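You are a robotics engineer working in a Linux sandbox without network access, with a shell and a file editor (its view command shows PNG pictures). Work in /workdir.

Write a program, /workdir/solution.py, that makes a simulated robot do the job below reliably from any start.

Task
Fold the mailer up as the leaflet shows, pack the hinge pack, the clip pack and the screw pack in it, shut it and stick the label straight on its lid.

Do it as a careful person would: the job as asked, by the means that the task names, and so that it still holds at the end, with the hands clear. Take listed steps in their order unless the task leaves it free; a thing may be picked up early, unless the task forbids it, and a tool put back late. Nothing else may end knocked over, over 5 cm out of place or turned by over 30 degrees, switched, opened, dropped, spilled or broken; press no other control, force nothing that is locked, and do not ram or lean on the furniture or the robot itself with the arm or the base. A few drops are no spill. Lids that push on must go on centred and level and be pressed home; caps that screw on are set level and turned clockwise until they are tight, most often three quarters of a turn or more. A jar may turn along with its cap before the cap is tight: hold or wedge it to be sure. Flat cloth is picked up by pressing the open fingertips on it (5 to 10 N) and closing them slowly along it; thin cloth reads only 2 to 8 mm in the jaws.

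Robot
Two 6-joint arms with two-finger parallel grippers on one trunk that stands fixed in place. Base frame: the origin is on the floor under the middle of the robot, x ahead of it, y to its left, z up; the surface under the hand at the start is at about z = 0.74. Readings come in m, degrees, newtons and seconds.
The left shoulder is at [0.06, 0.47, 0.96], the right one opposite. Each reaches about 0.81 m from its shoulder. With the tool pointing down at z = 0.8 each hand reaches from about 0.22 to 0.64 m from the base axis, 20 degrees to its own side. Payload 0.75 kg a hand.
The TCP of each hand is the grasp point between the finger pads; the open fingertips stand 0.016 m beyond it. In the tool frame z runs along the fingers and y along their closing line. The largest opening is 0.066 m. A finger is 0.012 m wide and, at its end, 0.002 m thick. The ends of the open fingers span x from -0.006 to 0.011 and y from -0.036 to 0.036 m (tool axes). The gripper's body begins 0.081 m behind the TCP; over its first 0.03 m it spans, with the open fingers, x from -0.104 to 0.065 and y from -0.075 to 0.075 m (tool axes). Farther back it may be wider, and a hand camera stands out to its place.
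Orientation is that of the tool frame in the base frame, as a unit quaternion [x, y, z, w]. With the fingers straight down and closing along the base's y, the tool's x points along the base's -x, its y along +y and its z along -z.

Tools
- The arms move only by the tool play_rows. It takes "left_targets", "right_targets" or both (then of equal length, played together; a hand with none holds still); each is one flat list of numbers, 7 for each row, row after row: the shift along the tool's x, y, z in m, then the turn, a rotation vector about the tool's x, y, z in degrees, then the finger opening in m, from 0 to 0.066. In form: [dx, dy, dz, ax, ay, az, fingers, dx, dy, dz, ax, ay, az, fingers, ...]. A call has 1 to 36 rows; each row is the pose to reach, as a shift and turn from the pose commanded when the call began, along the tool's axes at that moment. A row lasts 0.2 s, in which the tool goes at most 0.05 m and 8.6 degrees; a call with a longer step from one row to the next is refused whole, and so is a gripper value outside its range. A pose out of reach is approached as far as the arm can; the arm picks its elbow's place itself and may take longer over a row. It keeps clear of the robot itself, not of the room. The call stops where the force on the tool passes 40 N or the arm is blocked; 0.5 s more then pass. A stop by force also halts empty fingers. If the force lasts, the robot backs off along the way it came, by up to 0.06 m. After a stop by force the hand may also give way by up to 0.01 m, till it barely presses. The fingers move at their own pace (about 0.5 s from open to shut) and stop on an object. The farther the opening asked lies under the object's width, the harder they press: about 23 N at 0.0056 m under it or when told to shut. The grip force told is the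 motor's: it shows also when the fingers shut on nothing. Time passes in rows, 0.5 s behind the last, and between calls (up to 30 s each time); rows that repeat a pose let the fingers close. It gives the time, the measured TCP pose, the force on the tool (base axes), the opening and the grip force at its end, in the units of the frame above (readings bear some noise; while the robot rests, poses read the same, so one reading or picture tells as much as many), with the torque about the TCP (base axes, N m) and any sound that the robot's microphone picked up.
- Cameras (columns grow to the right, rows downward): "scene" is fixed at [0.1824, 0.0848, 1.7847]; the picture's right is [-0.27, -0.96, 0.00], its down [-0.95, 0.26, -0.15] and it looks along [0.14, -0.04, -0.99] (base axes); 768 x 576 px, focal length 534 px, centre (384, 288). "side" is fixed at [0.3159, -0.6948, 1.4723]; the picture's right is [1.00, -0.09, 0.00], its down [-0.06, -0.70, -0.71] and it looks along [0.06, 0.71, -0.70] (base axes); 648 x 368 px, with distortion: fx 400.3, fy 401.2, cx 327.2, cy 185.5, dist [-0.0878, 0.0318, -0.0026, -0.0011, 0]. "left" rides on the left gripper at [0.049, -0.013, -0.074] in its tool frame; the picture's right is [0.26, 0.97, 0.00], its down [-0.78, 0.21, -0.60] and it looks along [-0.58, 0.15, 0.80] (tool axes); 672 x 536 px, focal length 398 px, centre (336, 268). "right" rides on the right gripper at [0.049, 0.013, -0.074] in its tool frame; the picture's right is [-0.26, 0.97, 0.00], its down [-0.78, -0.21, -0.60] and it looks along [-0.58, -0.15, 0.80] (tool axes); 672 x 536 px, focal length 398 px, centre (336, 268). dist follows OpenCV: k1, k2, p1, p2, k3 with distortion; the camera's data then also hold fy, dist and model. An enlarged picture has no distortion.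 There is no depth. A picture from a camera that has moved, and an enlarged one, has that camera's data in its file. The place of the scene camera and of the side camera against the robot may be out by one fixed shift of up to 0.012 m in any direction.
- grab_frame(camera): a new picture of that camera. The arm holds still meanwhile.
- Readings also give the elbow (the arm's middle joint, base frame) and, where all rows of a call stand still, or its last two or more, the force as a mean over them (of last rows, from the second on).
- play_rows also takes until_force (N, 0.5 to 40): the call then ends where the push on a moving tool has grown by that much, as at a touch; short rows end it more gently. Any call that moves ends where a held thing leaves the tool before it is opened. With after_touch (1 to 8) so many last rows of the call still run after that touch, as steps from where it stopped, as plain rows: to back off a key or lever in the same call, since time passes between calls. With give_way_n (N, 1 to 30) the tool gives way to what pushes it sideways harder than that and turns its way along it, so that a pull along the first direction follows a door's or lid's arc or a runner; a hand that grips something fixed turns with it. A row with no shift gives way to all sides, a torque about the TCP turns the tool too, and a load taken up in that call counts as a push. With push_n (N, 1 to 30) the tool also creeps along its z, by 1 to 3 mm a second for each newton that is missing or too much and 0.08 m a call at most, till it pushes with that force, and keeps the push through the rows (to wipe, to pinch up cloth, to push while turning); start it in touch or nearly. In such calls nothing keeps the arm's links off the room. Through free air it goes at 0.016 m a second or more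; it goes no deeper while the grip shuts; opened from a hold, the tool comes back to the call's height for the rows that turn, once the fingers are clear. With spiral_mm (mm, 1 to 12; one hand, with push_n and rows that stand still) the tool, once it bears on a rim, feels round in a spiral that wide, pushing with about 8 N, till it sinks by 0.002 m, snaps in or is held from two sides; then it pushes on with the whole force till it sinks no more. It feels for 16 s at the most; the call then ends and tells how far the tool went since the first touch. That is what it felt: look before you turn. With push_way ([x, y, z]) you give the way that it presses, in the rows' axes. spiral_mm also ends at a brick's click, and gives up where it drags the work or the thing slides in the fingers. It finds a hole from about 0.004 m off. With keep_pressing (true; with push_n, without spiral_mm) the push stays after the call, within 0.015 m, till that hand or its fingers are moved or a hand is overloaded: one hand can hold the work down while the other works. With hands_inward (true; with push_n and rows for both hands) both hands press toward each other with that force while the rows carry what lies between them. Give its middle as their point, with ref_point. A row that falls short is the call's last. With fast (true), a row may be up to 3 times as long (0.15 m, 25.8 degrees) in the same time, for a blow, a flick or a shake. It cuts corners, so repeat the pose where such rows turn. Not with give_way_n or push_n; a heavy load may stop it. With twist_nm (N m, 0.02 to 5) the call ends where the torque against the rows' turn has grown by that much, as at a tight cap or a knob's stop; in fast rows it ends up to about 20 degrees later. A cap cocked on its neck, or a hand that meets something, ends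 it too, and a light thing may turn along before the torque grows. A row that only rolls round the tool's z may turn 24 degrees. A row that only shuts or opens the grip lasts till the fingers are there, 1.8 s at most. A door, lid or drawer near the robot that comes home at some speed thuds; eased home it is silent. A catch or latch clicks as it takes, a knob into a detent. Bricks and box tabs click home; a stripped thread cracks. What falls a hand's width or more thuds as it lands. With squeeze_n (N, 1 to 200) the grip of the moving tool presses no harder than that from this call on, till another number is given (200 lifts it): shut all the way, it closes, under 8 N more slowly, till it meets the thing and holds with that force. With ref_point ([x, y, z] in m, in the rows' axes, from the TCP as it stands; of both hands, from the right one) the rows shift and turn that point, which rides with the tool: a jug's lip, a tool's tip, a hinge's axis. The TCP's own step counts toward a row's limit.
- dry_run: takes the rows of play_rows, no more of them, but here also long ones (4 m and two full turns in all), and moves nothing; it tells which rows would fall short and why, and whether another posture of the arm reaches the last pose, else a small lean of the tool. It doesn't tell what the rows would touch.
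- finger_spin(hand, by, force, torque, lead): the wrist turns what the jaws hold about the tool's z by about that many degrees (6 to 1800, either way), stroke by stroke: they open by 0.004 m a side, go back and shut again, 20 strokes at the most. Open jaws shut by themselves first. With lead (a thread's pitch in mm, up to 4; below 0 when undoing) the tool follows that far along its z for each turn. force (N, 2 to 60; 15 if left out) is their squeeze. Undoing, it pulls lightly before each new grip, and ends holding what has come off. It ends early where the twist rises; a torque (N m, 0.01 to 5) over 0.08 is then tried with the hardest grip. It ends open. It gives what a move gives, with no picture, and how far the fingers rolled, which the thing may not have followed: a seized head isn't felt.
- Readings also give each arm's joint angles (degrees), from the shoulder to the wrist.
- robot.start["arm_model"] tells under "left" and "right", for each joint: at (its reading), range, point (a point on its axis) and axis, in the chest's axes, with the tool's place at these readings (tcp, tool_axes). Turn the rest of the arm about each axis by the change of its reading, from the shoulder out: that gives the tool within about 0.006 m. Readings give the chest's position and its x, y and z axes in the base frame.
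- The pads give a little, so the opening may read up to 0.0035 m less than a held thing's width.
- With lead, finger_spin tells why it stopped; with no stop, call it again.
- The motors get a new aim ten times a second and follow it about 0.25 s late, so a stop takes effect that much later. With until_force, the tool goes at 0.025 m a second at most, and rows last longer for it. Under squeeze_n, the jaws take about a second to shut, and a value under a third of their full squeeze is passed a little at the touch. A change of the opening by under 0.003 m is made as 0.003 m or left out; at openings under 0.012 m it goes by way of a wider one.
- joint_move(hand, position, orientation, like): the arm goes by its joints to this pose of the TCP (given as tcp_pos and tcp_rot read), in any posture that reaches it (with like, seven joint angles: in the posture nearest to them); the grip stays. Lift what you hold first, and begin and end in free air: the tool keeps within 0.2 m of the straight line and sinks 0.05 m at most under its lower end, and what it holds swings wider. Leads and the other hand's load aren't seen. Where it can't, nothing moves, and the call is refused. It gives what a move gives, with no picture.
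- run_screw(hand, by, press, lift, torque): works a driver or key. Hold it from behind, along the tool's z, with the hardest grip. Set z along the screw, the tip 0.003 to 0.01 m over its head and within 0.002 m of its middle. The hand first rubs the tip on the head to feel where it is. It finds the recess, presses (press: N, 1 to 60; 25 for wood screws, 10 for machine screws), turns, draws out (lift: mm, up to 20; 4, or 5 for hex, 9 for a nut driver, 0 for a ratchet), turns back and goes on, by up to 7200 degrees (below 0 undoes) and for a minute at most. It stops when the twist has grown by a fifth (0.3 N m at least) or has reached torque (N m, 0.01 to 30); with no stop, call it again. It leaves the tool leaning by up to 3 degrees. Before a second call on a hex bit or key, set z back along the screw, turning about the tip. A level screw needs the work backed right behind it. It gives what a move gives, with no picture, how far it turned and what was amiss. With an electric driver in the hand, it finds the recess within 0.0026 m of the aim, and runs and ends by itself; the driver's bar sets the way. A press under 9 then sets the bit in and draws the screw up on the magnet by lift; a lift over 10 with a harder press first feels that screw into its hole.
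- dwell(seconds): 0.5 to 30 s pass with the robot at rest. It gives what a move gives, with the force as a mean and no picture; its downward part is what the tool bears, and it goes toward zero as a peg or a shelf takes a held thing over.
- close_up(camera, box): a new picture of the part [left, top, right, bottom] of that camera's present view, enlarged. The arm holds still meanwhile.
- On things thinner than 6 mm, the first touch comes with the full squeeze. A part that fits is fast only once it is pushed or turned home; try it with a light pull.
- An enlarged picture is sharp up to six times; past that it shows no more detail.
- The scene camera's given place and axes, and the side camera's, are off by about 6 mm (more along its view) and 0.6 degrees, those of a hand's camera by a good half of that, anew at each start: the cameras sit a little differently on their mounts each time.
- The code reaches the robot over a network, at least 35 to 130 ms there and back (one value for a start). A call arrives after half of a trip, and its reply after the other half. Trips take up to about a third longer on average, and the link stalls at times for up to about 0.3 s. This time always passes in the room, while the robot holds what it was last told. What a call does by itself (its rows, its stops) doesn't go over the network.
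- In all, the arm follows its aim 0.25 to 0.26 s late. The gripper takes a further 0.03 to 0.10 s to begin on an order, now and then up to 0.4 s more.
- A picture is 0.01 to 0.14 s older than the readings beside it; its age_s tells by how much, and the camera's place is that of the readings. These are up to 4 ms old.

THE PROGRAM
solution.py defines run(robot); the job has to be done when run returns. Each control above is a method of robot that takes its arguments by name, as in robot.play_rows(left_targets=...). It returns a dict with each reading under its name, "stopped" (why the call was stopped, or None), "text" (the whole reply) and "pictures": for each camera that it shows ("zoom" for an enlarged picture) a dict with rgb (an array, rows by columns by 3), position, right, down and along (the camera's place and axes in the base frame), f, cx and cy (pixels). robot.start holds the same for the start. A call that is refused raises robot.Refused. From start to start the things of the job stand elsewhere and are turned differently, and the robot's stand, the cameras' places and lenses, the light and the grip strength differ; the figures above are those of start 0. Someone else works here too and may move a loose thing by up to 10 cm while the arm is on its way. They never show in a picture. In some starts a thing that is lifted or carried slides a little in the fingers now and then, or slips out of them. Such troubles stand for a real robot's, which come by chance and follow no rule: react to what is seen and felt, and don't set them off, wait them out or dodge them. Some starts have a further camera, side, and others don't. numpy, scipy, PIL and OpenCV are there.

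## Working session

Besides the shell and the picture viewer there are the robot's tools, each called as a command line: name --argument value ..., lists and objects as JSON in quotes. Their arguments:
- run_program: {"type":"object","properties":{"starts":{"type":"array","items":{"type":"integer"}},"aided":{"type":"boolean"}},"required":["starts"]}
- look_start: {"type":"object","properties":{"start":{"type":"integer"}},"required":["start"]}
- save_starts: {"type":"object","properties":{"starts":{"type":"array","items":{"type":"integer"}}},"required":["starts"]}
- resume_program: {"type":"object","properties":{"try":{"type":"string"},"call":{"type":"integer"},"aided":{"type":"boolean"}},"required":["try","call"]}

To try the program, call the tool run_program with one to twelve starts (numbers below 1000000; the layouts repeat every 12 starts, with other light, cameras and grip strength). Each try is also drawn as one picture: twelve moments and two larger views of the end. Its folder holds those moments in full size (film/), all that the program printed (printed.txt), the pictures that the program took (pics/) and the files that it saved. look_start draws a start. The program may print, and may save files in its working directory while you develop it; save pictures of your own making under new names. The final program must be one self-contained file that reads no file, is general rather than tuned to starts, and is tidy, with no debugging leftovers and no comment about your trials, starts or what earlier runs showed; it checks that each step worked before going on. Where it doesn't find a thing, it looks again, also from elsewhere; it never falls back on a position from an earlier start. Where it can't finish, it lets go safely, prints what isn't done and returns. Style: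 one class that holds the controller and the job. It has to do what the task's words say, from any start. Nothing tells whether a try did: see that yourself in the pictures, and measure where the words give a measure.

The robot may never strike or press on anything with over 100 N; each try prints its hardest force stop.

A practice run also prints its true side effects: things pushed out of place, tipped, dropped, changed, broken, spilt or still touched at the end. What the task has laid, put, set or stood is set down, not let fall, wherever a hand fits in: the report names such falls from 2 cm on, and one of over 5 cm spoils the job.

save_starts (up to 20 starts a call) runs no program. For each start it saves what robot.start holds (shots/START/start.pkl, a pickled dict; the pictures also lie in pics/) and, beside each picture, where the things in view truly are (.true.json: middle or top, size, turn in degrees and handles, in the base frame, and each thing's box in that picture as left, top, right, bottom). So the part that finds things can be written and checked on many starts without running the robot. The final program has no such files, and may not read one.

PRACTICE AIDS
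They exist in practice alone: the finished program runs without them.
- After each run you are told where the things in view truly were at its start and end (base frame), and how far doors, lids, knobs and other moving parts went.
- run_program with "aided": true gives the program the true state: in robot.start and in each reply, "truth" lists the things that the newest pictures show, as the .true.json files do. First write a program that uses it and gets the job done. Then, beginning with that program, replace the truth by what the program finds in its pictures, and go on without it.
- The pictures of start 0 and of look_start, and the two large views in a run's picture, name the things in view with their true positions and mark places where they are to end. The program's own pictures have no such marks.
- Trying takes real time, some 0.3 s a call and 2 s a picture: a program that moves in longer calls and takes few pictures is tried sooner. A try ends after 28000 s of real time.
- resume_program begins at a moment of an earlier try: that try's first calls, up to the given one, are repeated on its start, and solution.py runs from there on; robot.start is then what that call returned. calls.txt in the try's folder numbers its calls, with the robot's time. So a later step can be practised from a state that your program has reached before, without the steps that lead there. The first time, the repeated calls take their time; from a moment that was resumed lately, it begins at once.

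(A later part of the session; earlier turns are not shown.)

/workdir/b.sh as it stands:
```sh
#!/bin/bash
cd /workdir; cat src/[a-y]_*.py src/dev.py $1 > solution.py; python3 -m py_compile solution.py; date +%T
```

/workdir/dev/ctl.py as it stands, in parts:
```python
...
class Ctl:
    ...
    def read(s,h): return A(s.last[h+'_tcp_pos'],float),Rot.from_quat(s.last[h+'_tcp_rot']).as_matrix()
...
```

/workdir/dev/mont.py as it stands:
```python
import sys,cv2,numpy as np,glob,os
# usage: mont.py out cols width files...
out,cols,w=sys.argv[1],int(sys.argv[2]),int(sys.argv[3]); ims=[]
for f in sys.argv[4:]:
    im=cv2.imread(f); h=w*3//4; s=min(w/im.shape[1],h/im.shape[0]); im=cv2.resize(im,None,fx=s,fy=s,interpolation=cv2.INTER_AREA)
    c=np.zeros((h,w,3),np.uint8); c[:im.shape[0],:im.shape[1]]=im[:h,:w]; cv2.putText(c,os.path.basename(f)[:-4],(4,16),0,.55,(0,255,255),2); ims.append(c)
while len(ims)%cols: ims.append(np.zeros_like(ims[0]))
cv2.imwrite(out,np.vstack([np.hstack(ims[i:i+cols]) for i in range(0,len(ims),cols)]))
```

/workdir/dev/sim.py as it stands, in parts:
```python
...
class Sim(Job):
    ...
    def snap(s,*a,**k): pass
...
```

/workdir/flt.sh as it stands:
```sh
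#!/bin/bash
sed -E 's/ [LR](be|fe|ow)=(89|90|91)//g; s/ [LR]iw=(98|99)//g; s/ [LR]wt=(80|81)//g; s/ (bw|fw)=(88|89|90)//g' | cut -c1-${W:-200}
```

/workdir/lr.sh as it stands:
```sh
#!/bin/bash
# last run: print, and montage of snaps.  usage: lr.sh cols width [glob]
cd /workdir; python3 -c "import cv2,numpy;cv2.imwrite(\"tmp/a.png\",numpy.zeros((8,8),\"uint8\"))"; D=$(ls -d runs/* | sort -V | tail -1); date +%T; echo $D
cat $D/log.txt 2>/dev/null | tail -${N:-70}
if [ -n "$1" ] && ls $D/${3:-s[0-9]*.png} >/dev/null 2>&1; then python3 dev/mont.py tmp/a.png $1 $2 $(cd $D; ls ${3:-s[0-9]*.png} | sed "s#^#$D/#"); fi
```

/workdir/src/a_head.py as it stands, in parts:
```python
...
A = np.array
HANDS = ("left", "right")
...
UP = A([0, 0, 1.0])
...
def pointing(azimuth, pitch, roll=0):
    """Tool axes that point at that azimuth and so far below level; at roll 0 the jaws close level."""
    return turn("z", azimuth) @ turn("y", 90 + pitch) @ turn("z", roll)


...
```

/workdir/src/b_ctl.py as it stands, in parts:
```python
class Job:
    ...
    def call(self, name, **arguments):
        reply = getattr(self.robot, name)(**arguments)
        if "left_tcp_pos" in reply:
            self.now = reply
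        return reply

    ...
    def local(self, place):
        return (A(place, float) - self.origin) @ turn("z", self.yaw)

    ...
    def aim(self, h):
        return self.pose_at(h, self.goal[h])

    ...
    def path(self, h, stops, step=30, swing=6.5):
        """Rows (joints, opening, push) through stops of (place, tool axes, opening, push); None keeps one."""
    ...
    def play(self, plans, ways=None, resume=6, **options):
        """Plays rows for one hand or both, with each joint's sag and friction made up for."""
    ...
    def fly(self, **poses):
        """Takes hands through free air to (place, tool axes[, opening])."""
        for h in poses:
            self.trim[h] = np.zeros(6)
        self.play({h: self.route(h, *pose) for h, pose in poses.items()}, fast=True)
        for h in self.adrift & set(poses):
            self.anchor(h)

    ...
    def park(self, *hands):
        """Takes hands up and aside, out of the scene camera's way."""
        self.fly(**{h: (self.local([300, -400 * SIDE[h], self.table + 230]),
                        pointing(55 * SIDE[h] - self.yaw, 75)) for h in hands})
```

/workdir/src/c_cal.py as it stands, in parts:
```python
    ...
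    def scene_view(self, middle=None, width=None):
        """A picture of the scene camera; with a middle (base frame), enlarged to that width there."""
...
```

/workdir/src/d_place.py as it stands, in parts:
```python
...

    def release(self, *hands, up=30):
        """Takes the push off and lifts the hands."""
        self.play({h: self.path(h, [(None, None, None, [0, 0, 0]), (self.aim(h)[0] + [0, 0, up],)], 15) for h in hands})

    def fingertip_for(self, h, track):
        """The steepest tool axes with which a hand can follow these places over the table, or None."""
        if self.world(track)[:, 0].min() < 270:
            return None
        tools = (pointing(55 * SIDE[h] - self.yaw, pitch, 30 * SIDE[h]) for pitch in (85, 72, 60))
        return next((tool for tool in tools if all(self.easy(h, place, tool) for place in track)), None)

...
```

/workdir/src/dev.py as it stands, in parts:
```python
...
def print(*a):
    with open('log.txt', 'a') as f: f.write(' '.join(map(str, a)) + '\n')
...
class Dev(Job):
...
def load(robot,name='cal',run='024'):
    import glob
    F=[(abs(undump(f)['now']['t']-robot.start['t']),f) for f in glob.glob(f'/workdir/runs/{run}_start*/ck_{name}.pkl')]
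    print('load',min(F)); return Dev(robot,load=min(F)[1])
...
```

```bash
cd /workdir; N=90 ./lr.sh 3 500 | ./flt.sh | sed -E 's/ (Llidwing|Rlidwing|Rwt|Riw|bw|fw)=[0-9]+//g'
```

```text
10:46:45
runs/076_start4
load (0.10000000000002274, '/workdir/runs/070_start4/ck_wingR.pkl')
  ## held box [-5.  2.  1.] 1 tilt 0  lid=-1 tuckflap=66
   611 t=930.7 l p=[  9.5  30.1 148. ] e=[ 2.5 -2.5 -0.6] F=[0. 0. 0.] op=66 | r p=[ 93.1 -23.8  56.9] e=[ 0.1  0.2 -1.1] F=[ -1.2   0.  -16. ] op=0
   612 t=935.1 l p=[  9.3 -66.7  77.1] e=[1.3 0.6 3.6] F=[ 0.  -0.3 -3. ] op=66 | r p=[ 92.7 -23.8  56.7] e=[-0.3  0.2 -1.3] F=[ -1.2   0.2 -16. ] op=0
   614 t=946.5 l p=[  7.4 -26.2 114.1] e=[1.  0.2 3.3] F=[ 0.  -0.2 -0.3] op=66 | r p=[ 92.8 -23.8  56.7] e=[-0.2  0.2 -1.3] F=[ -1.2   0.2 -16. ] op=0
  ## rest box [-6. -0.  1.] 2 tilt 0  lid=47 tuckflap=66
== checkpoint tipped call 615 t=946.5
   616 t=948.3 l p=[  9.3 -29.  107.9] e=[ 2.1 -2.6  1.5] F=[ 0.  -0.2 -0.4] op=63 | r p=[ 92.8 -23.8  56.7] e=[-0.2  0.2 -1.3] F=[ -1.2   0.2 -16. ] op=0
  ## (72, 63) box [-6. -0.  1.] 2 tilt 0  lid=48 tuckflap=68
   618 t=949.3 l p=[ 10.3 -28.2 104.5] e=[ 2.4 -3.6  0.8] F=[ 0.  -0.2 -0.4] op=59 | r p=[ 92.9 -23.7  56.7] e=[-0.1  0.3 -1.3] F=[ -1.2   0.2 -16. ] op=0
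  ## (82, 59) box [-6. -0.  1.] 2 tilt 0  lid=49 tuckflap=76
   620 t=951.3 l p=[ 11.4 -27.5 102.3] e=[ 3.  -4.9  0.9] F=[ 0.  -0.2 -0.4] op=55 | r p=[ 92.9 -23.7  56.7] e=[-0.1  0.3 -1.3] F=[ -1.2   0.2 -16. ] op=0
  ## (91, 55) box [-6. -0.  1.] 2 tilt 0  lid=50 tuckflap=83
   622 t=952.3 l p=[ 11.4 -25.9 100.1] e=[ 2.4 -5.7  0.5] F=[ 0.  -0.2 -0.4] op=52 | r p=[ 92.9 -23.7  56.7] e=[-0.1  0.3 -1.3] F=[ -1.2   0.2 -16. ] op=0
  ## (100, 51) box [-6. -0.  1.] 2 tilt 0  lid=51 tuckflap=90
   624 t=953.5 l p=[ 12.7 -24.5  98.9] e=[ 3.4 -6.6  0.7] F=[ 0.  -0.2 -0.4] op=47 | r p=[ 92.9 -23.7  56.7] e=[-0.1  0.3 -1.3] F=[ -1.2   0.2 -16. ] op=0
  ## (108, 47) box [-6. -0.  1.] 2 tilt 0  lid=52 tuckflap=97
   626 t=954.6 l p=[ 12.7 -22.5  97.5] e=[ 3.2 -6.8  0.3] F=[ 0.  -0.2 -0.4] op=44 | r p=[ 93.  -23.6  56.7] e=[ 0.   0.4 -1.3] F=[ -1.2   0.2 -16. ] op=0
  ## (115, 43) box [-6. -0.  1.] 2 tilt 0  lid=52 tuckflap=104
   628 t=956.2 l p=[ 12.4 -19.7  97.3] e=[ 2.7 -6.3  0.7] F=[ 0.  -0.2 -0.4] op=40 | r p=[ 93.  -23.6  56.7] e=[ 0.   0.4 -1.3] F=[ -1.2   0.2 -16. ] op=0
  ## (122, 40) box [-6. -0.  1.] 2 tilt 0  lid=53 tuckflap=113
ahead 3.103248323686974
   630 t=957.2 l p=[ 12.9 -25.   86.9] e=[ 2.7 -7.3 -1.3] F=[ 0.  -0.2 -1. ] op=40 | r p=[ 93.  -23.6  56.7] e=[ 0.   0.4 -1.3] F=[ -1.2   0.2 -16. ] op=0
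  ## (54, 122) box [-6. -0.  1.] 2 tilt 0  lid=61 tuckflap=111
ahead 4.660754606607492
   632 t=958.3 l p=[ 12.6 -29.7  75.5] e=[ 1.9 -8.6 -3.9] F=[ 0.  -0.2 -1.6] op=40 | r p=[ 93.  -23.6  56.7] e=[ 0.   0.4 -1.3] F=[ -1.2   0.2 -16. ] op=0
  ## (61, 122) box [-6. -0.  1.] 2 tilt 0  lid=69 tuckflap=108
ahead 7.042910703802764
   634 t=959.3 l p=[ 12.4 -30.8  69.2] e=[ 1.3 -7.3 -3.6] F=[ 0.  -0.2 -2. ] op=40 | r p=[ 93.  -23.6  56.7] e=[ 0.   0.4 -1.3] F=[ -1.2   0.2 -16. ] op=0
  ## (66, 120) box [-6. -0.  1.] 2 tilt 0  lid=73 tuckflap=108
ahead 5.922771519459209
   636 t=960.5 l p=[ 12.3 -31.2  68.8] e=[ 1.  -5.4  1.5] F=[ 0.  -0.2 -2.3] op=42 | r p=[ 93.  -23.5  56.7] e=[-0.   0.5 -1.3] F=[ -1.2   0.2 -16. ] op=0
  ## (70, 116) box [-6. -0.  1.] 2 tilt 0  lid=73 tuckflap=107
   638 t=962.4 l p=[  6.  -38.3  60.3] e=[-2.8 -5.7 -7. ] F=[ 0.  0. -7.] op=39 | r p=[ 93.1 -23.6  56.6] e=[ 0.1  0.4 -1.4] F=[ -1.2  -0.  -16. ] op=0
  ##  box [-6. -0.  1.] 2 tilt 0  lid=85 tuckflap=94
   640 t=964.0 l p=[  3.6 -44.1  51.7] e=[-5.4 -1.5 -2.4] F=[  0.   0. -14.] op=59 | r p=[ 93.1 -23.6  56.6] e=[ 0.1  0.4 -1.4] F=[ -1.2  -0.  -16. ] op=0
  ## shut box [-6. -0.  1.] 2 tilt 0  lid=91 tuckflap=88
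   643 t=974.8 l p=[  9.8 -44.  103.9] e=[ 0.8 -1.3 -0.1] F=[0. 0. 0.] op=58 | r p=[ 93.2 -23.6  56.6] e=[ 0.2  0.4 -1.4] F=[ -1.2  -0.  -16. ] op=0
  ## let go box [-6. -0.  1.] 2 tilt 0  lid=91 tuckflap=88
  ## held2 box [-6. -0.  1.] 2 tilt 0  lid=91 tuckflap=88
   647 t=977.2 r p=[ 89.2 -21.9  61.7] e=[-3.8  2.1  3.7] F=[0. 0. 0.] op=10
  ##  box [-6.  1.  1.] 2 tilt 0  lid=91 tuckflap=88
   649 t=978.1 r p=[ 96.6 -23.3  79.3] e=[-1.4  0.7  1.3] F=[0. 0. 0.] op=10
  ## up box [-6.  1.  1.] 2 tilt 0  lid=91 tuckflap=88
   651 t=978.9 r p=[112.4 -22.8  98.6] e=[-0.6  1.2  0.6] F=[0. 0. 0.] op=10
  ##  box [-6.  1.  1.] 2 tilt 0  lid=91 tuckflap=88
  ## look box [-5.  3.  1.] 1 tilt 0  lid=91 tuckflap=88
     fit 0.984 [378.4  41.3] -90.8 front=91(89) back=91 lid=90(91) tuck=88(88) frontEL=89(90) frontER=90 backEL=89 backER=90 wingL=96(89) wingR=96 outerL=90(90) outerR=90(90) topL=90(81) topR=90(86) i
  ## end box [-5.  3.  1.] 1 tilt 0  lid=91 tuckflap=88
== checkpoint shut call 656 t=983.0
```

View /workdir/tmp/a.png

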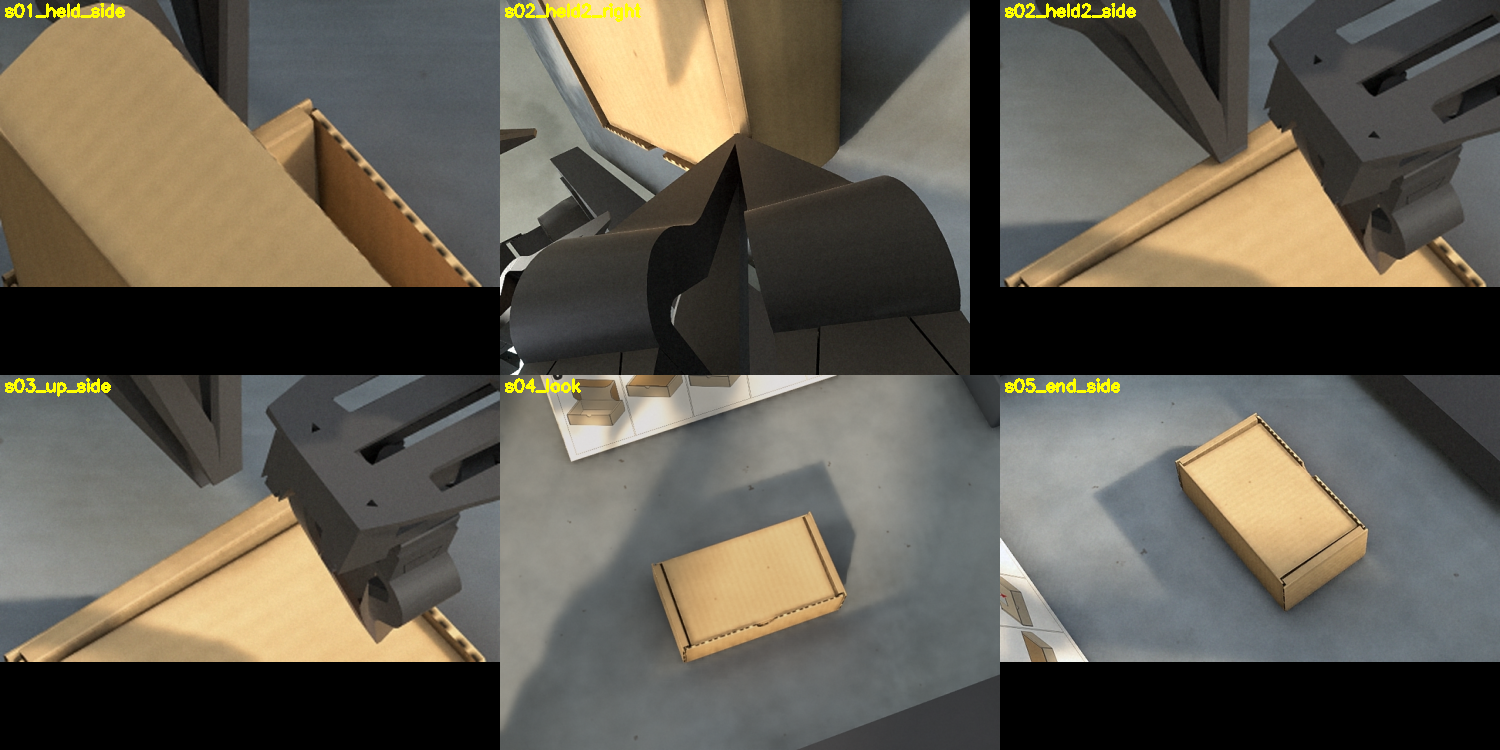

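```bash
cd /workdir
python3 - <<'E'
p='src/d_place.py'; s=open(p).read()
old=s[s.index('    def release(self'):s.index('    def fingertip_for')]
new='''    def release(self, *hands, up=30):
        """Takes the push off, parts the fingers, which may have caught the card, and lifts the hands."""
        self.play({h: self.path(h, [(None, None, None, 0 * UP), (None, None, max(10, self.grip[h])), (None,),
                                    (self.aim(h)[0] + up * UP,)], 15) for h in hands})

'''
s=s.replace(old,new); open(p,'w').write(s)
E
python3 - <<'E'
import json,glob
for k in range(12):
    t=json.load(open(glob.glob(f'/workdir/shots/{k}/pics/*scene.true.json')[0]))
    t=t if isinstance(t,list) else t.get('things',t)
    for o in t:
        if 'label' in o['name']: print(k,{a:b for a,b in o.items() if a!='box'})
E
cat > dev/e32.py <<'E'
def main(robot):
    j=load(robot,'shut','076'); s=self=j; h='right'
    L=j.T['label']; print(L, j.T['label feeder'])
    c=j.local(A(L['centre'])*1000); print(c)
    j.snap('lab',cams=('scene','side'),at=c,size=200)
    j.snap('leaf',cams=('scene',),at=j.local([660,-60,820]),size=200)
    j.fly(right=(c+[0,-70,60],pointing(90,50,180),66)); j.call('dwell',seconds=.5); j.snap('a',cams=('right',))
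    j.fly(right=(c+[0,-90,0],pointing(90,30,180),66)); j.call('dwell',seconds=.5); j.snap('b',cams=('right',))
    j.fly(right=(c+[-90,-50,0],pointing(40,30,180),66)); j.call('dwell',seconds=.5); j.snap('c',cams=('right',))
E
./b.sh dev/e32.py
```

```text
0 {'name': 'label', 'centre': [0.462, -0.352, 0.815], 'size': [0.06, 0.085, 0.0], 'yaw': -79.0, 'tilt': 0, 'foot_top_z': [0.814, 0.816]}
1 {'name': 'label', 'centre': [0.438, -0.335, 0.815], 'size': [0.06, 0.085, 0.0], 'yaw': -117.0, 'tilt': 0, 'foot_top_z': [0.814, 0.816]}
2 {'name': 'label', 'centre': [0.368, -0.345, 0.815], 'size': [0.06, 0.085, 0.0], 'yaw': -82.0, 'tilt': 0, 'foot_top_z': [0.814, 0.816]}
3 {'name': 'label', 'centre': [0.515, -0.35, 0.815], 'size': [0.06, 0.085, 0.0], 'yaw': -95.0, 'tilt': 0, 'foot_top_z': [0.814, 0.816]}
4 {'name': 'label', 'centre': [0.499, -0.4, 0.815], 'size': [0.06, 0.085, 0.0], 'yaw': -89.0, 'tilt': 0, 'foot_top_z': [0.814, 0.816]}
5 {'name': 'label', 'centre': [0.528, -0.341, 0.815], 'size': [0.06, 0.085, 0.0], 'yaw': -76.0, 'tilt': 0, 'foot_top_z': [0.814, 0.816]}
6 {'name': 'label', 'centre': [0.46, -0.365, 0.815], 'size': [0.06, 0.085, 0.0], 'yaw': -56.0, 'tilt': 0, 'foot_top_z': [0.814, 0.816]}
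7 {'name': 'label', 'centre': [0.457, -0.408, 0.815], 'size': [0.06, 0.085, 0.0], 'yaw': -115.0, 'tilt': 0, 'foot_top_z': [0.814, 0.816]}
8 {'name': 'label', 'centre': [0.396, -0.329, 0.815], 'size': [0.06, 0.085, 0.0], 'yaw': -90.0, 'tilt': 0, 'foot_top_z': [0.814, 0.816]}
9 {'name': 'label', 'centre': [0.536, -0.411, 0.815], 'size': [0.06, 0.085, 0.0], 'yaw': -113.0, 'tilt': 0, 'foot_top_z': [0.814, 0.816]}
10 {'name': 'label', 'centre': [0.432, -0.352, 0.815], 'size': [0.06, 0.085, 0.0], 'yaw': -99.0, 'tilt': 0, 'foot_top_z': [0.814, 0.816]}
11 {'name': 'label', 'centre': [0.455, -0.428, 0.815], 'size': [0.06, 0.085, 0.0], 'yaw': -66.0, 'tilt': 0, 'foot_top_z': [0.814, 0.816]}
10:47:13
```

resume_program --try "076_start4" --call 656 --aided true

```text
start 4: the program ran to its end; ended at 993 s after 12 calls; force stops 0; side effects: none; picture: runs/077_start4/film.png
truly, at the start (base frame, m): mailer middle [0.445, 0.052, 0.741], turned 132.0 degrees; hinge pack middle [0.326, 0.297, 0.748], turned 48.0 degrees; mailer inside top [0.442, 0.049, 0.743], turned 132.0 degrees; clip pack middle [0.466, 0.257, 0.748], turned -32.0 degrees; screw pack middle [0.52, 0.369, 0.748], turned -151.0 degrees; label middle [0.499, -0.4, 0.815], turned -89.0 degrees; mailer right inner wall middle [0.32, 0.191, 0.741], turned to 0.0 degrees (shut 90.0, open 0.0); mailer right wall top middle [0.34, 0.169, 0.741], turned to 0.0 degrees (shut 90.0, open 0.0); mailer lid middle [0.324, -0.056, 0.741], turned to -0.0 degrees (shut 90.0, open 0.0); mailer right outer wall middle [0.361, 0.146, 0.741], turned to -0.0 degrees (shut 90.0, open 0.0); mailer back wall middle [0.384, -0.002, 0.741], turned to -0.0 degrees (shut 90.0, open 0.0); mailer right front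 ear middle [0.425, 0.194, 0.741], turned to -0.0 degrees (shut 90.0, open 0.0); mailer left lid wing middle [0.395, -0.136, 0.741], turned to 0.0 degrees (shut 90.0, open 0.0); mailer tuck flap middle [0.268, -0.107, 0.741], turned to -0.0 degrees (shut 90.0, open 0.0); mailer left back ear middle [0.464, -0.09, 0.741], turned to 0.0 degrees (shut 90.0, open 0.0); mailer right lid wing middle [0.252, 0.023, 0.741], turned to 0.0 degrees (shut 90.0, open 0.0)
truly, at the end (base frame, m): mailer middle [0.381, 0.046, 0.741], turned -90.0 degrees; mailer inside top [0.385, 0.046, 0.743], turned -90.0 degrees; clip pack middle [0.389, 0.098, 0.751], turned -179.0 degrees; screw pack middle [0.384, 0.049, 0.751], turned 180.0 degrees; label middle [0.499, -0.4, 0.815], turned -89.0 degrees; label feeder middle [0.539, -0.399, 0.777], turned -89.0 degrees; mailer right wall top middle [0.38, -0.049, 0.797], turned to 86.3 degrees (shut 90.0, open 0.0); mailer right outer wall middle [0.38, -0.053, 0.769], turned to 89.5 degrees (shut 90.0, open 0.0); mailer right inner wall middle [0.38, -0.046, 0.77], turned to 92.9 degrees (shut 90.0, open 0.0); mailer left wall top middle [0.381, 0.141, 0.797], turned to 80.8 degrees (shut 90.0, open 0.0); mailer back wall middle [0.434, 0.046, 0.769], turned to 91.1 degrees (shut 90.0, open 0.0); mailer lid middle [0.381, 0.046, 0.794], turned to 91.4 degrees (shut 90.0, open 0.0); mailer left outer wall middle [0.381, 0.144, 0.769], turned to 89.6 degrees (shut 90.0, open 0.0); mailer left lid wing middle [0.381, 0.133, 0.774], turned to 88.9 degrees (shut 90.0, open 0.0); mailer tuck flap middle [0.329, 0.046, 0.768], turned to 88.1 degrees (shut 90.0, open 0.0); mailer front wall middle [0.326, 0.046, 0.769], turned to 89.3 degrees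 (shut 90.0, open 0.0)
truly, parts that move: mailer right inner wall turns from 90 (shut) to 0 (open) degrees: 0 at the start, 0 to 97.2 on the way, 92.9 at the end; mailer right wall top turns from 90 (shut) to 0 (open) degrees: 0 at the start, 0 to 86.3 on the way, 86.3 at the end; mailer lid turns from 90 (shut) to 0 (open) degrees: -0 at the start, -1.4 to 91.4 on the way, 91.4 at the end; mailer right outer wall turns from 90 (shut) to 0 (open) degrees: -0 at the start, -0 to 89.8 on the way, 89.5 at the end; mailer back wall turns from 90 (shut) to 0 (open) degrees: -0 at the start, -0 to 91.4 on the way, 91.1 at the end; mailer right front ear turns from 90 (shut) to 0 (open) degrees: -0 at the start, -0 to -0 on the way, -0 at the end; mailer left lid wing turns from 90 (shut) to 0 (open) degrees: 0 at the start, 0 to 88.9 on the way, 88.9 at the end; mailer tuck flap turns from 90 (shut) to 0 (open) degrees: -0 at the start, -0 to 113.3 on the way, 88.1 at the end
```

```bash
cd /workdir; N=90 ./lr.sh 3 640 | W=600 ./flt.sh | sed -E 's/ (Llidwing|Rlidwing|Rwt|Riw|bw|fw)=[0-9]+//g'
```

```text
10:49:17
runs/077_start4
load (0.7000000000000455, '/workdir/runs/076_start4/ck_shut.pkl')
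{'name': 'label', 'centre': [0.499, -0.4, 0.815], 'size': [0.06, 0.085, 0.0], 'yaw': -89.0, 'tilt': 0, 'foot_top_z': [0.814, 0.816], 't': 983.0} {'name': 'label feeder', 'centre': [0.539, -0.399, 0.777], 'size': [0.12, 0.118, 0.075], 'yaw': -89.0, 'tilt': 0, 'foot_top_z': [0.74, 0.815], 't': 983.0}
[439.64 126.47  75.13]
  ## lab box [-5.  3.  1.] 1 tilt 0  lid=91 tuckflap=88
  ## leaf box [-5.  3.  1.] 1 tilt 0  lid=91 tuckflap=88
  ## a box [-5.  3.  1.] 1 tilt 0  lid=91 tuckflap=88
  ## b box [-5.  3.  1.] 1 tilt 0  lid=91 tuckflap=88
  ## c box [-5.  3.  1.] 1 tilt 0  lid=91 tuckflap=88
```

View /workdir/tmp/a.png

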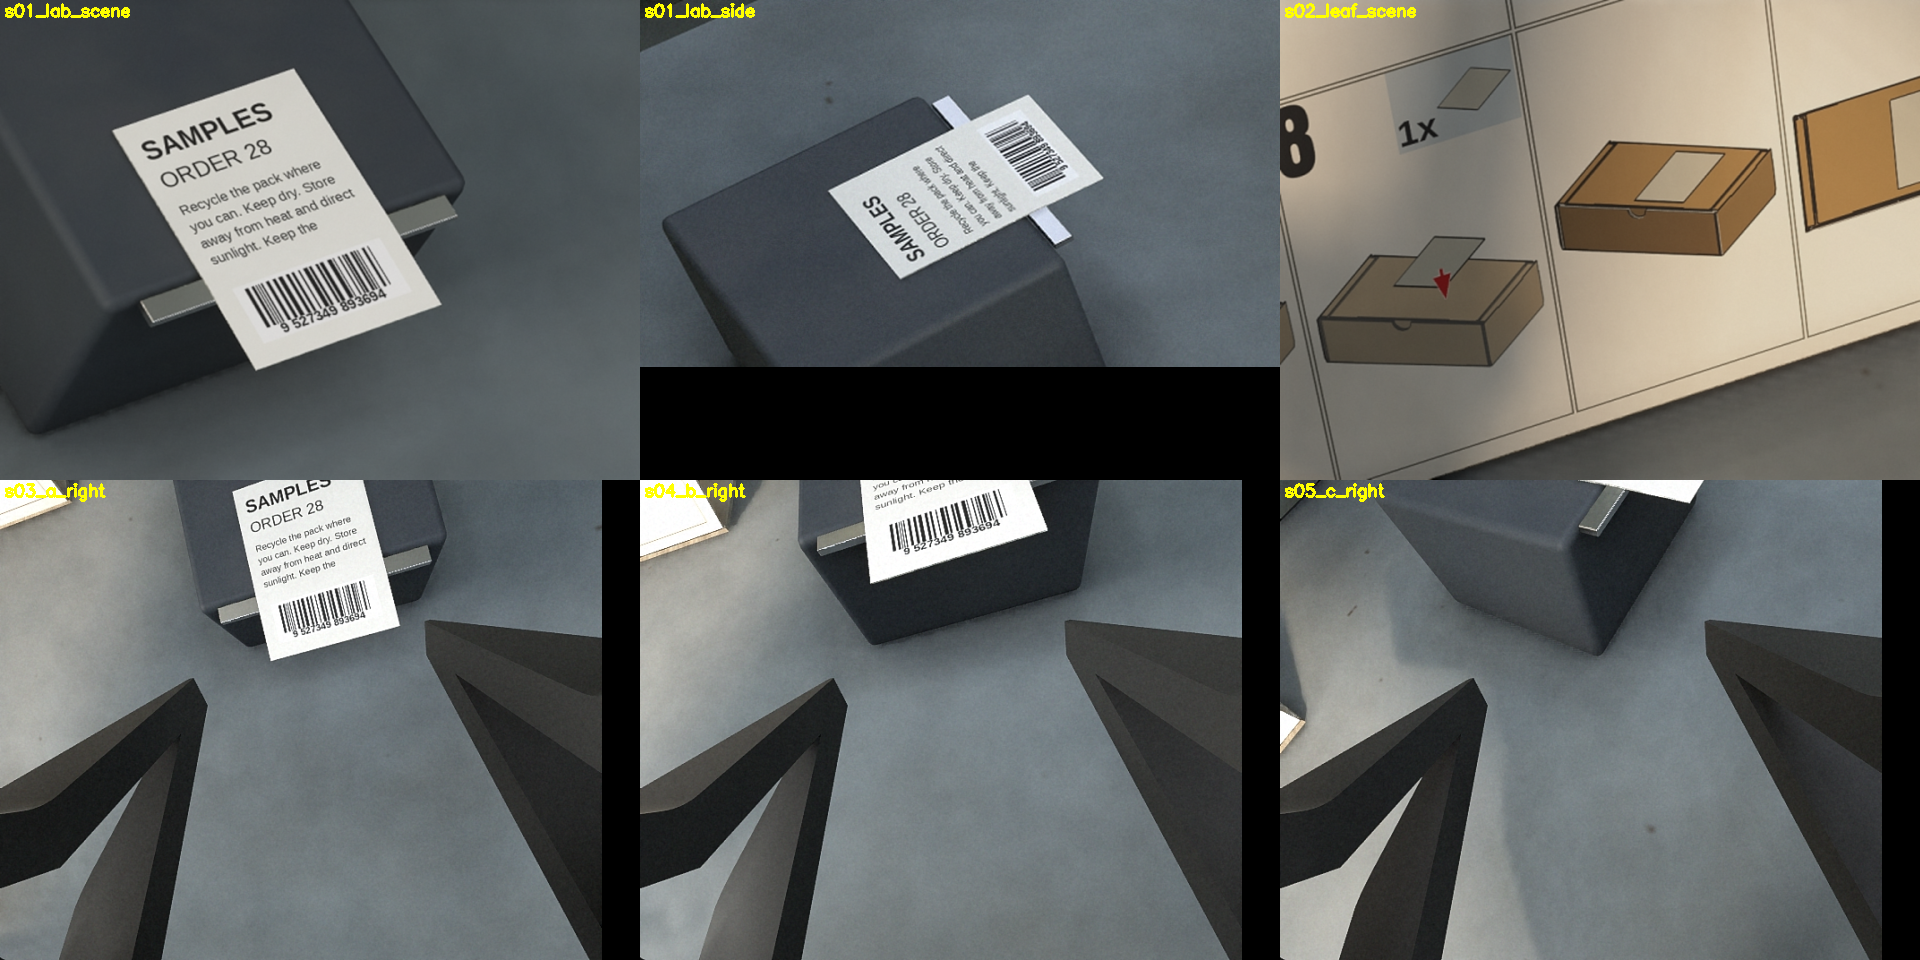

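```bash
cd /workdir; cat > dev/e33.py <<'E'
def main(robot):
    j=Dev(robot); j.park(*HANDS)
    for k,(y,w) in enumerate(((0,520),(-120,260))):
        v=j.scene_view(A([670,y,830.]),w); cv2.imwrite(f's{k}.png',v.rgb[:,:,::-1])
E
./b.sh dev/e33.py
```

```text
10:53:31
```

run_program --starts '[0,1,3,5]' --aided true

```text
start 0: the program ran to its end; ended at 4 s after 5 calls; force stops 0; side effects: none; picture: runs/078_start0/film.png
truly, at the start (base frame, m): mailer middle [0.317, 0.055, 0.741], turned -78.0 degrees; hinge pack middle [0.272, 0.342, 0.748], turned -142.0 degrees; mailer inside top [0.321, 0.055, 0.743], turned -78.0 degrees; clip pack middle [0.572, 0.273, 0.748], turned -105.0 degrees; screw pack middle [0.392, 0.307, 0.748], turned 17.0 degrees; label middle [0.462, -0.352, 0.815], turned -79.0 degrees; mailer right outer wall middle [0.343, -0.069, 0.741], turned to -0.0 degrees (shut 90.0, open 0.0); mailer right wall top middle [0.35, -0.099, 0.741], turned to 0.0 degrees (shut 90.0, open 0.0); mailer left back ear middle [0.371, 0.187, 0.741], turned to 0.0 degrees (shut 90.0, open 0.0); mailer right back ear middle [0.42, -0.045, 0.741], turned to 0.0 degrees (shut 90.0, open 0.0); mailer left lid wing middle [0.454, 0.193, 0.741], turned to 0.0 degrees (shut 90.0, open 0.0); mailer right inner wall middle [0.356, -0.128, 0.741], turned to 0.0 degrees (shut 90.0, open 0.0); mailer right front ear middle [0.263, -0.078, 0.741], turned to -0.0 degrees (shut 90.0, open 0.0); mailer left inner wall middle [0.278, 0.238, 0.741], turned to 0.0 degrees (shut 90.0, open 0.0); mailer left wall top middle [0.284, 0.208, 0.741], turned to 0.0 degrees (shut 90.0, open 0.0); mailer left outer wall middle [0.291, 0.178, 0.741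], turned to -0.0 degrees (shut 90.0, open 0.0)
truly, at the end (base frame, m): mailer middle [0.317, 0.055, 0.741], turned -78.0 degrees; hinge pack middle [0.272, 0.342, 0.748], turned -142.0 degrees; mailer inside top [0.321, 0.055, 0.743], turned -78.0 degrees; clip pack middle [0.572, 0.273, 0.748], turned -105.0 degrees; screw pack middle [0.392, 0.307, 0.748], turned 17.0 degrees; label middle [0.462, -0.352, 0.815], turned -79.0 degrees; mailer left inner wall middle [0.278, 0.238, 0.741], turned to 0.0 degrees (shut 90.0, open 0.0); label feeder middle [0.501, -0.344, 0.777], turned -79.0 degrees; mailer left wall top middle [0.284, 0.208, 0.741], turned to 0.0 degrees (shut 90.0, open 0.0); mailer left outer wall middle [0.291, 0.178, 0.741], turned to -0.0 degrees (shut 90.0, open 0.0); mailer left back ear middle [0.371, 0.187, 0.741], turned to 0.0 degrees (shut 90.0, open 0.0); mailer left lid wing middle [0.454, 0.193, 0.741], turned to 0.0 degrees (shut 90.0, open 0.0); mailer left front ear middle [0.214, 0.154, 0.741], turned to -0.0 degrees (shut 90.0, open 0.0); mailer right inner wall middle [0.356, -0.128, 0.741], turned to 0.0 degrees (shut 90.0, open 0.0); mailer right wall top middle [0.35, -0.099, 0.741], turned to 0.0 degrees (shut 90.0, open 0.0); mailer right front ear middle [0.263, -0.078, 0.741], turned to -0.0 degrees (shut 90.0, open 0.0)
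truly, parts that move: mailer right outer wall turns from 90 (shut) to 0 (open) degrees: -0 at the start, -0 to -0 on the way, -0 at the end; mailer right wall top turns from 90 (shut) to 0 (open) degrees: 0 at the start, 0 to 0 on the way, 0 at the end; mailer left back ear turns from 90 (shut) to 0 (open) degrees: 0 at the start, 0 to 0 on the way, 0 at the end; mailer right back ear turns from 90 (shut) to 0 (open) degrees: 0 at the start, 0 to 0 on the way, 0 at the end; mailer left lid wing turns from 90 (shut) to 0 (open) degrees: 0 at the start, 0 to 0 on the way, 0 at the end; mailer right inner wall turns from 90 (shut) to 0 (open) degrees: 0 at the start, 0 to 0 on the way, 0 at the end; mailer right front ear turns from 90 (shut) to 0 (open) degrees: -0 at the start, -0 to -0 on the way, -0 at the end; mailer left inner wall turns from 90 (shut) to 0 (open) degrees: 0 at the start, 0 to 0 on the way, 0 at the end

start 1: the program ran to its end; ended at 4 s after 5 calls; force stops 0; side effects: none; picture: runs/078_start1/film.png
truly, at the start (base frame, m): mailer middle [0.378, -0.066, 0.741], turned -108.0 degrees; hinge pack middle [0.285, 0.295, 0.748], turned 98.0 degrees; mailer inside top [0.382, -0.067, 0.743], turned -108.0 degrees; clip pack middle [0.409, 0.444, 0.748], turned 17.0 degrees; screw pack middle [0.445, 0.286, 0.748], turned 161.0 degrees; label middle [0.438, -0.335, 0.815], turned -117.0 degrees; mailer front wall middle [0.301, -0.041, 0.741], turned to 0.0 degrees (shut 90.0, open 0.0); mailer right outer wall middle [0.339, -0.186, 0.741], turned to -0.0 degrees (shut 90.0, open 0.0); mailer right front ear middle [0.265, -0.154, 0.741], turned to -0.0 degrees (shut 90.0, open 0.0); mailer back wall middle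 [0.456, -0.092, 0.741], turned to -0.0 degrees (shut 90.0, open 0.0); mailer right wall top middle [0.33, -0.215, 0.741], turned to 0.0 degrees (shut 90.0, open 0.0); mailer right back ear middle [0.418, -0.204, 0.741], turned to 0.0 degrees (shut 90.0, open 0.0); mailer left outer wall middle [0.417, 0.054, 0.741], turned to -0.0 degrees (shut 90.0, open 0.0); mailer left front ear middle [0.339, 0.071, 0.741], turned to -0.0 degrees (shut 90.0, open 0.0); mailer right inner wall middle [0.32, -0.244, 0.741], turned to 0.0 degrees (shut 90.0, open 0.0); mailer left back ear middle [0.491, 0.022, 0.741], turned to 0.0 degrees (shut 90.0, open 0.0)
truly, at the end (base frame, m): mailer middle [0.378, -0.066, 0.741], turned -108.0 degrees; hinge pack middle [0.285, 0.295, 0.748], turned 98.0 degrees; mailer inside top [0.382, -0.067, 0.743], turned -108.0 degrees; clip pack middle [0.409, 0.444, 0.748], turned 17.0 degrees; screw pack middle [0.445, 0.286, 0.748], turned 161.0 degrees; label middle [0.438, -0.335, 0.815], turned -117.0 degrees; label feeder middle [0.474, -0.354, 0.777], turned -117.0 degrees; mailer right inner wall middle [0.32, -0.244, 0.741], turned to 0.0 degrees (shut 90.0, open 0.0); mailer right wall top middle [0.33, -0.215, 0.741], turned to 0.0 degrees (shut 90.0, open 0.0); mailer right outer wall middle [0.339, -0.186, 0.741], turned to -0.0 degrees (shut 90.0, open 0.0); mailer right back ear middle [0.418, -0.204, 0.741], turned to 0.0 degrees (shut 90.0, open 0.0); mailer right front ear middle [0.265, -0.154, 0.741], turned to -0.0 degrees (shut 90.0, open 0.0); mailer right lid wing middle [0.499, -0.218, 0.741], turned to 0.0 degrees (shut 90.0, open 0.0); mailer left inner wall middle [0.436, 0.112, 0.741], turned to 0.0 degrees (shut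 90.0, open 0.0); mailer left front ear middle [0.339, 0.071, 0.741], turned to -0.0 degrees (shut 90.0, open 0.0); mailer left wall top middle [0.427, 0.083, 0.741], turned to 0.0 degrees (shut 90.0, open 0.0)
truly, parts that move: mailer front wall turns from 90 (shut) to 0 (open) degrees: 0 at the start, 0 to 0 on the way, 0 at the end; mailer right outer wall turns from 90 (shut) to 0 (open) degrees: -0 at the start, -0 to -0 on the way, -0 at the end; mailer right front ear turns from 90 (shut) to 0 (open) degrees: -0 at the start, -0 to -0 on the way, -0 at the end; mailer back wall turns from 90 (shut) to 0 (open) degrees: -0 at the start, -0 to -0 on the way, -0 at the end; mailer right wall top turns from 90 (shut) to 0 (open) degrees: 0 at the start, 0 to 0 on the way, 0 at the end; mailer right back ear turns from 90 (shut) to 0 (open) degrees: 0 at the start, 0 to 0 on the way, 0 at the end; mailer left outer wall turns from 90 (shut) to 0 (open) degrees: -0 at the start, -0 to -0 on the way, -0 at the end; mailer left front ear turns from 90 (shut) to 0 (open) degrees: -0 at the start, -0 to -0 on the way, -0 at the end

start 3: the program ran to its end; ended at 4 s after 5 calls; force stops 0; side effects: none; picture: runs/078_start3/film.png
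truly, at the start (base frame, m): mailer middle [0.374, 0.008, 0.741], turned -57.0 degrees; hinge pack middle [0.638, 0.41, 0.748], turned 112.0 degrees; mailer inside top [0.378, 0.01, 0.743], turned -57.0 degrees; clip pack middle [0.365, 0.407, 0.748], turned 64.0 degrees; screw pack middle [0.53, 0.456, 0.748], turned 45.0 degrees; label middle [0.515, -0.35, 0.815], turned -95.0 degrees; mailer left lid wing middle [0.452, 0.186, 0.741], turned to 0.0 degrees (shut 90.0, open 0.0); mailer front wall middle [0.306, -0.036, 0.741], turned to -0.0 degrees (shut 90.0, open 0.0); mailer left back ear middle [0.377, 0.151, 0.741], turned to 0.0 degrees (shut 90.0, open 0.0); mailer right front ear middle [0.371, -0.135, 0.741], turned to -0.0 degrees (shut 90.0, open 0.0); mailer left front ear middle [0.243, 0.064, 0.741], turned to -0.0 degrees (shut 90.0, open 0.0); mailer left inner wall middle [0.272, 0.165, 0.741], turned to 0.0 degrees (shut 90.0, open 0.0); mailer right outer wall middle [0.443, -0.097, 0.741], turned to -0.0 degrees (shut 90.0, open 0.0); mailer left wall top middle [0.289, 0.14, 0.741], turned to 0.0 degrees (shut 90.0, open 0.0); mailer left outer wall middle [0.306, 0.114, 0.741], turned to -0.0 degrees (shut 90.0, open 0.0); mailer right wall top middle [0.459, -0.123, 0.741], turned to 0.0 degrees (shut 90.0, open 0.0)
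truly, at the end (base frame, m): mailer middle [0.374, 0.008, 0.741], turned -57.0 degrees; hinge pack middle [0.638, 0.41, 0.748], turned 112.0 degrees; mailer inside top [0.378, 0.01, 0.743], turned -57.0 degrees; clip pack middle [0.365, 0.407, 0.748], turned 64.0 degrees; screw pack middle [0.53, 0.456, 0.748], turned 45.0 degrees; label middle [0.515, -0.35, 0.815], turned -95.0 degrees; label feeder middle [0.555, -0.354, 0.777], turned -95.0 degrees; mailer left inner wall middle [0.272, 0.165, 0.741], turned to 0.0 degrees (shut 90.0, open 0.0); mailer left wall top middle [0.289, 0.14, 0.741], turned to 0.0 degrees (shut 90.0, open 0.0); mailer left back ear middle [0.377, 0.151, 0.741], turned to 0.0 degrees (shut 90.0, open 0.0); mailer left lid wing middle [0.452, 0.186, 0.741], turned to 0.0 degrees (shut 90.0, open 0.0); mailer right front ear middle [0.371, -0.135, 0.741], turned to -0.0 degrees (shut 90.0, open 0.0); mailer left outer wall middle [0.306, 0.114, 0.741], turned to -0.0 degrees (shut 90.0, open 0.0); mailer right inner wall middle [0.476, -0.149, 0.741], turned to 0.0 degrees (shut 90.0, open 0.0); mailer right wall top middle [0.459, -0.123, 0.741], turned to 0.0 degrees (shut 90.0, open 0.0); mailer right outer wall middle [0.443, -0.097, 0.741], turned to -0.0 degrees (shut 90.0, open 0.0)
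truly, parts that move: mailer left lid wing turns from 90 (shut) to 0 (open) degrees: 0 at the start, 0 to 0 on the way, 0 at the end; mailer front wall turns from 90 (shut) to 0 (open) degrees: -0 at the start, -0 to -0 on the way, -0 at the end; mailer left back ear turns from 90 (shut) to 0 (open) degrees: 0 at the start, 0 to 0 on the way, 0 at the end; mailer right front ear turns from 90 (shut) to 0 (open) degrees: -0 at the start, -0 to -0 on the way, -0 at the end; mailer left front ear turns from 90 (shut) to 0 (open) degrees: -0 at the start, -0 to -0 on the way, -0 at the end; mailer left inner wall turns from 90 (shut) to 0 (open) degrees: 0 at the start, 0 to 0 on the way, 0 at the end; mailer right outer wall turns from 90 (shut) to 0 (open) degrees: -0 at the start, -0 to -0 on the way, -0 at the end; mailer left wall top turns from 90 (shut) to 0 (open) degrees: 0 at the start, 0 to 0 on the way, 0 at the end

start 5: the program ran to its end; ended at 4 s after 5 calls; force stops 0; side effects: none; picture: runs/078_start5/film.png
truly, at the start (base frame, m): mailer middle [0.425, -0.042, 0.741], turned 75.0 degrees; hinge pack middle [0.348, 0.477, 0.748], turned 92.0 degrees; mailer inside top [0.421, -0.041, 0.743], turned 75.0 degrees; clip pack middle [0.49, 0.266, 0.748], turned -87.0 degrees; screw pack middle [0.505, 0.356, 0.748], turned -62.0 degrees; label middle [0.528, -0.341, 0.815], turned -76.0 degrees; mailer left back ear middle [0.317, -0.136, 0.741], turned to 0.0 degrees (shut 90.0, open 0.0); mailer back wall middle [0.346, -0.021, 0.741], turned to -0.0 degrees (shut 90.0, open 0.0); mailer left outer wall middle [0.393, -0.164, 0.741], turned to -0.0 degrees (shut 90.0, open 0.0); mailer left lid wing middle [0.241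, -0.104, 0.741], turned to 0.0 degrees (shut 90.0, open 0.0); mailer left wall top middle [0.385, -0.194, 0.741], turned to 0.0 degrees (shut 90.0, open 0.0); mailer lid middle [0.269, 0.0, 0.741], turned to -0.0 degrees (shut 90.0, open 0.0); mailer left inner wall middle [0.377, -0.223, 0.741], turned to 0.0 degrees (shut 90.0, open 0.0); mailer right inner wall middle [0.474, 0.139, 0.741], turned to 0.0 degrees (shut 90.0, open 0.0); mailer left front ear middle [0.472, -0.177, 0.741], turned to -0.0 degrees (shut 90.0, open 0.0); mailer front wall middle [0.504, -0.063, 0.741], turned to 0.0 degrees (shut 90.0, open 0.0)
truly, at the end (base frame, m): mailer middle [0.425, -0.042, 0.741], turned 75.0 degrees; hinge pack middle [0.348, 0.477, 0.748], turned 92.0 degrees; mailer inside top [0.421, -0.041, 0.743], turned 75.0 degrees; clip pack middle [0.49, 0.266, 0.748], turned -87.0 degrees; screw pack middle [0.505, 0.356, 0.748], turned -62.0 degrees; label middle [0.528, -0.341, 0.815], turned -76.0 degrees; mailer left inner wall middle [0.377, -0.223, 0.741], turned to 0.0 degrees (shut 90.0, open 0.0); mailer left wall top middle [0.385, -0.194, 0.741], turned to 0.0 degrees (shut 90.0, open 0.0); label feeder middle [0.567, -0.331, 0.777], turned -76.0 degrees; mailer left outer wall middle [0.393, -0.164, 0.741], turned to -0.0 degrees (shut 90.0, open 0.0); mailer left back ear middle [0.317, -0.136, 0.741], turned to 0.0 degrees (shut 90.0, open 0.0); mailer left front ear middle [0.472, -0.177, 0.741], turned to -0.0 degrees (shut 90.0, open 0.0); mailer right lid wing middle [0.296, 0.103, 0.741], turned to 0.0 degrees (shut 90.0, open 0.0); mailer left lid wing middle [0.241, -0.104, 0.741], turned to 0.0 degrees (shut 90.0, open 0.0); mailer right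 inner wall middle [0.474, 0.139, 0.741], turned to 0.0 degrees (shut 90.0, open 0.0); mailer right back ear middle [0.378, 0.093, 0.741], turned to 0.0 degrees (shut 90.0, open 0.0)
truly, parts that move: mailer left back ear turns from 90 (shut) to 0 (open) degrees: 0 at the start, 0 to 0 on the way, 0 at the end; mailer back wall turns from 90 (shut) to 0 (open) degrees: -0 at the start, -0 to -0 on the way, -0 at the end; mailer left outer wall turns from 90 (shut) to 0 (open) degrees: -0 at the start, -0 to -0 on the way, -0 at the end; mailer left lid wing turns from 90 (shut) to 0 (open) degrees: 0 at the start, 0 to 0 on the way, 0 at the end; mailer left wall top turns from 90 (shut) to 0 (open) degrees: 0 at the start, 0 to 0 on the way, 0 at the end; mailer lid turns from 90 (shut) to 0 (open) degrees: -0 at the start, -0 to -0 on the way, -0 at the end; mailer left inner wall turns from 90 (shut) to 0 (open) degrees: 0 at the start, 0 to 0 on the way, 0 at the end; mailer right inner wall turns from 90 (shut) to 0 (open) degrees: 0 at the start, 0 to 0 on the way, 0 at the end
```

```bash
cd /workdir; python3 dev/mont.py tmp/a.png 4 480 $(ls -d runs/* | sort -V | tail -4 | sed 's#$#/s0.png#') $(ls -d runs/* | sort -V | tail -4 | sed 's#$#/s1.png#')
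```

```text
(no output)
```

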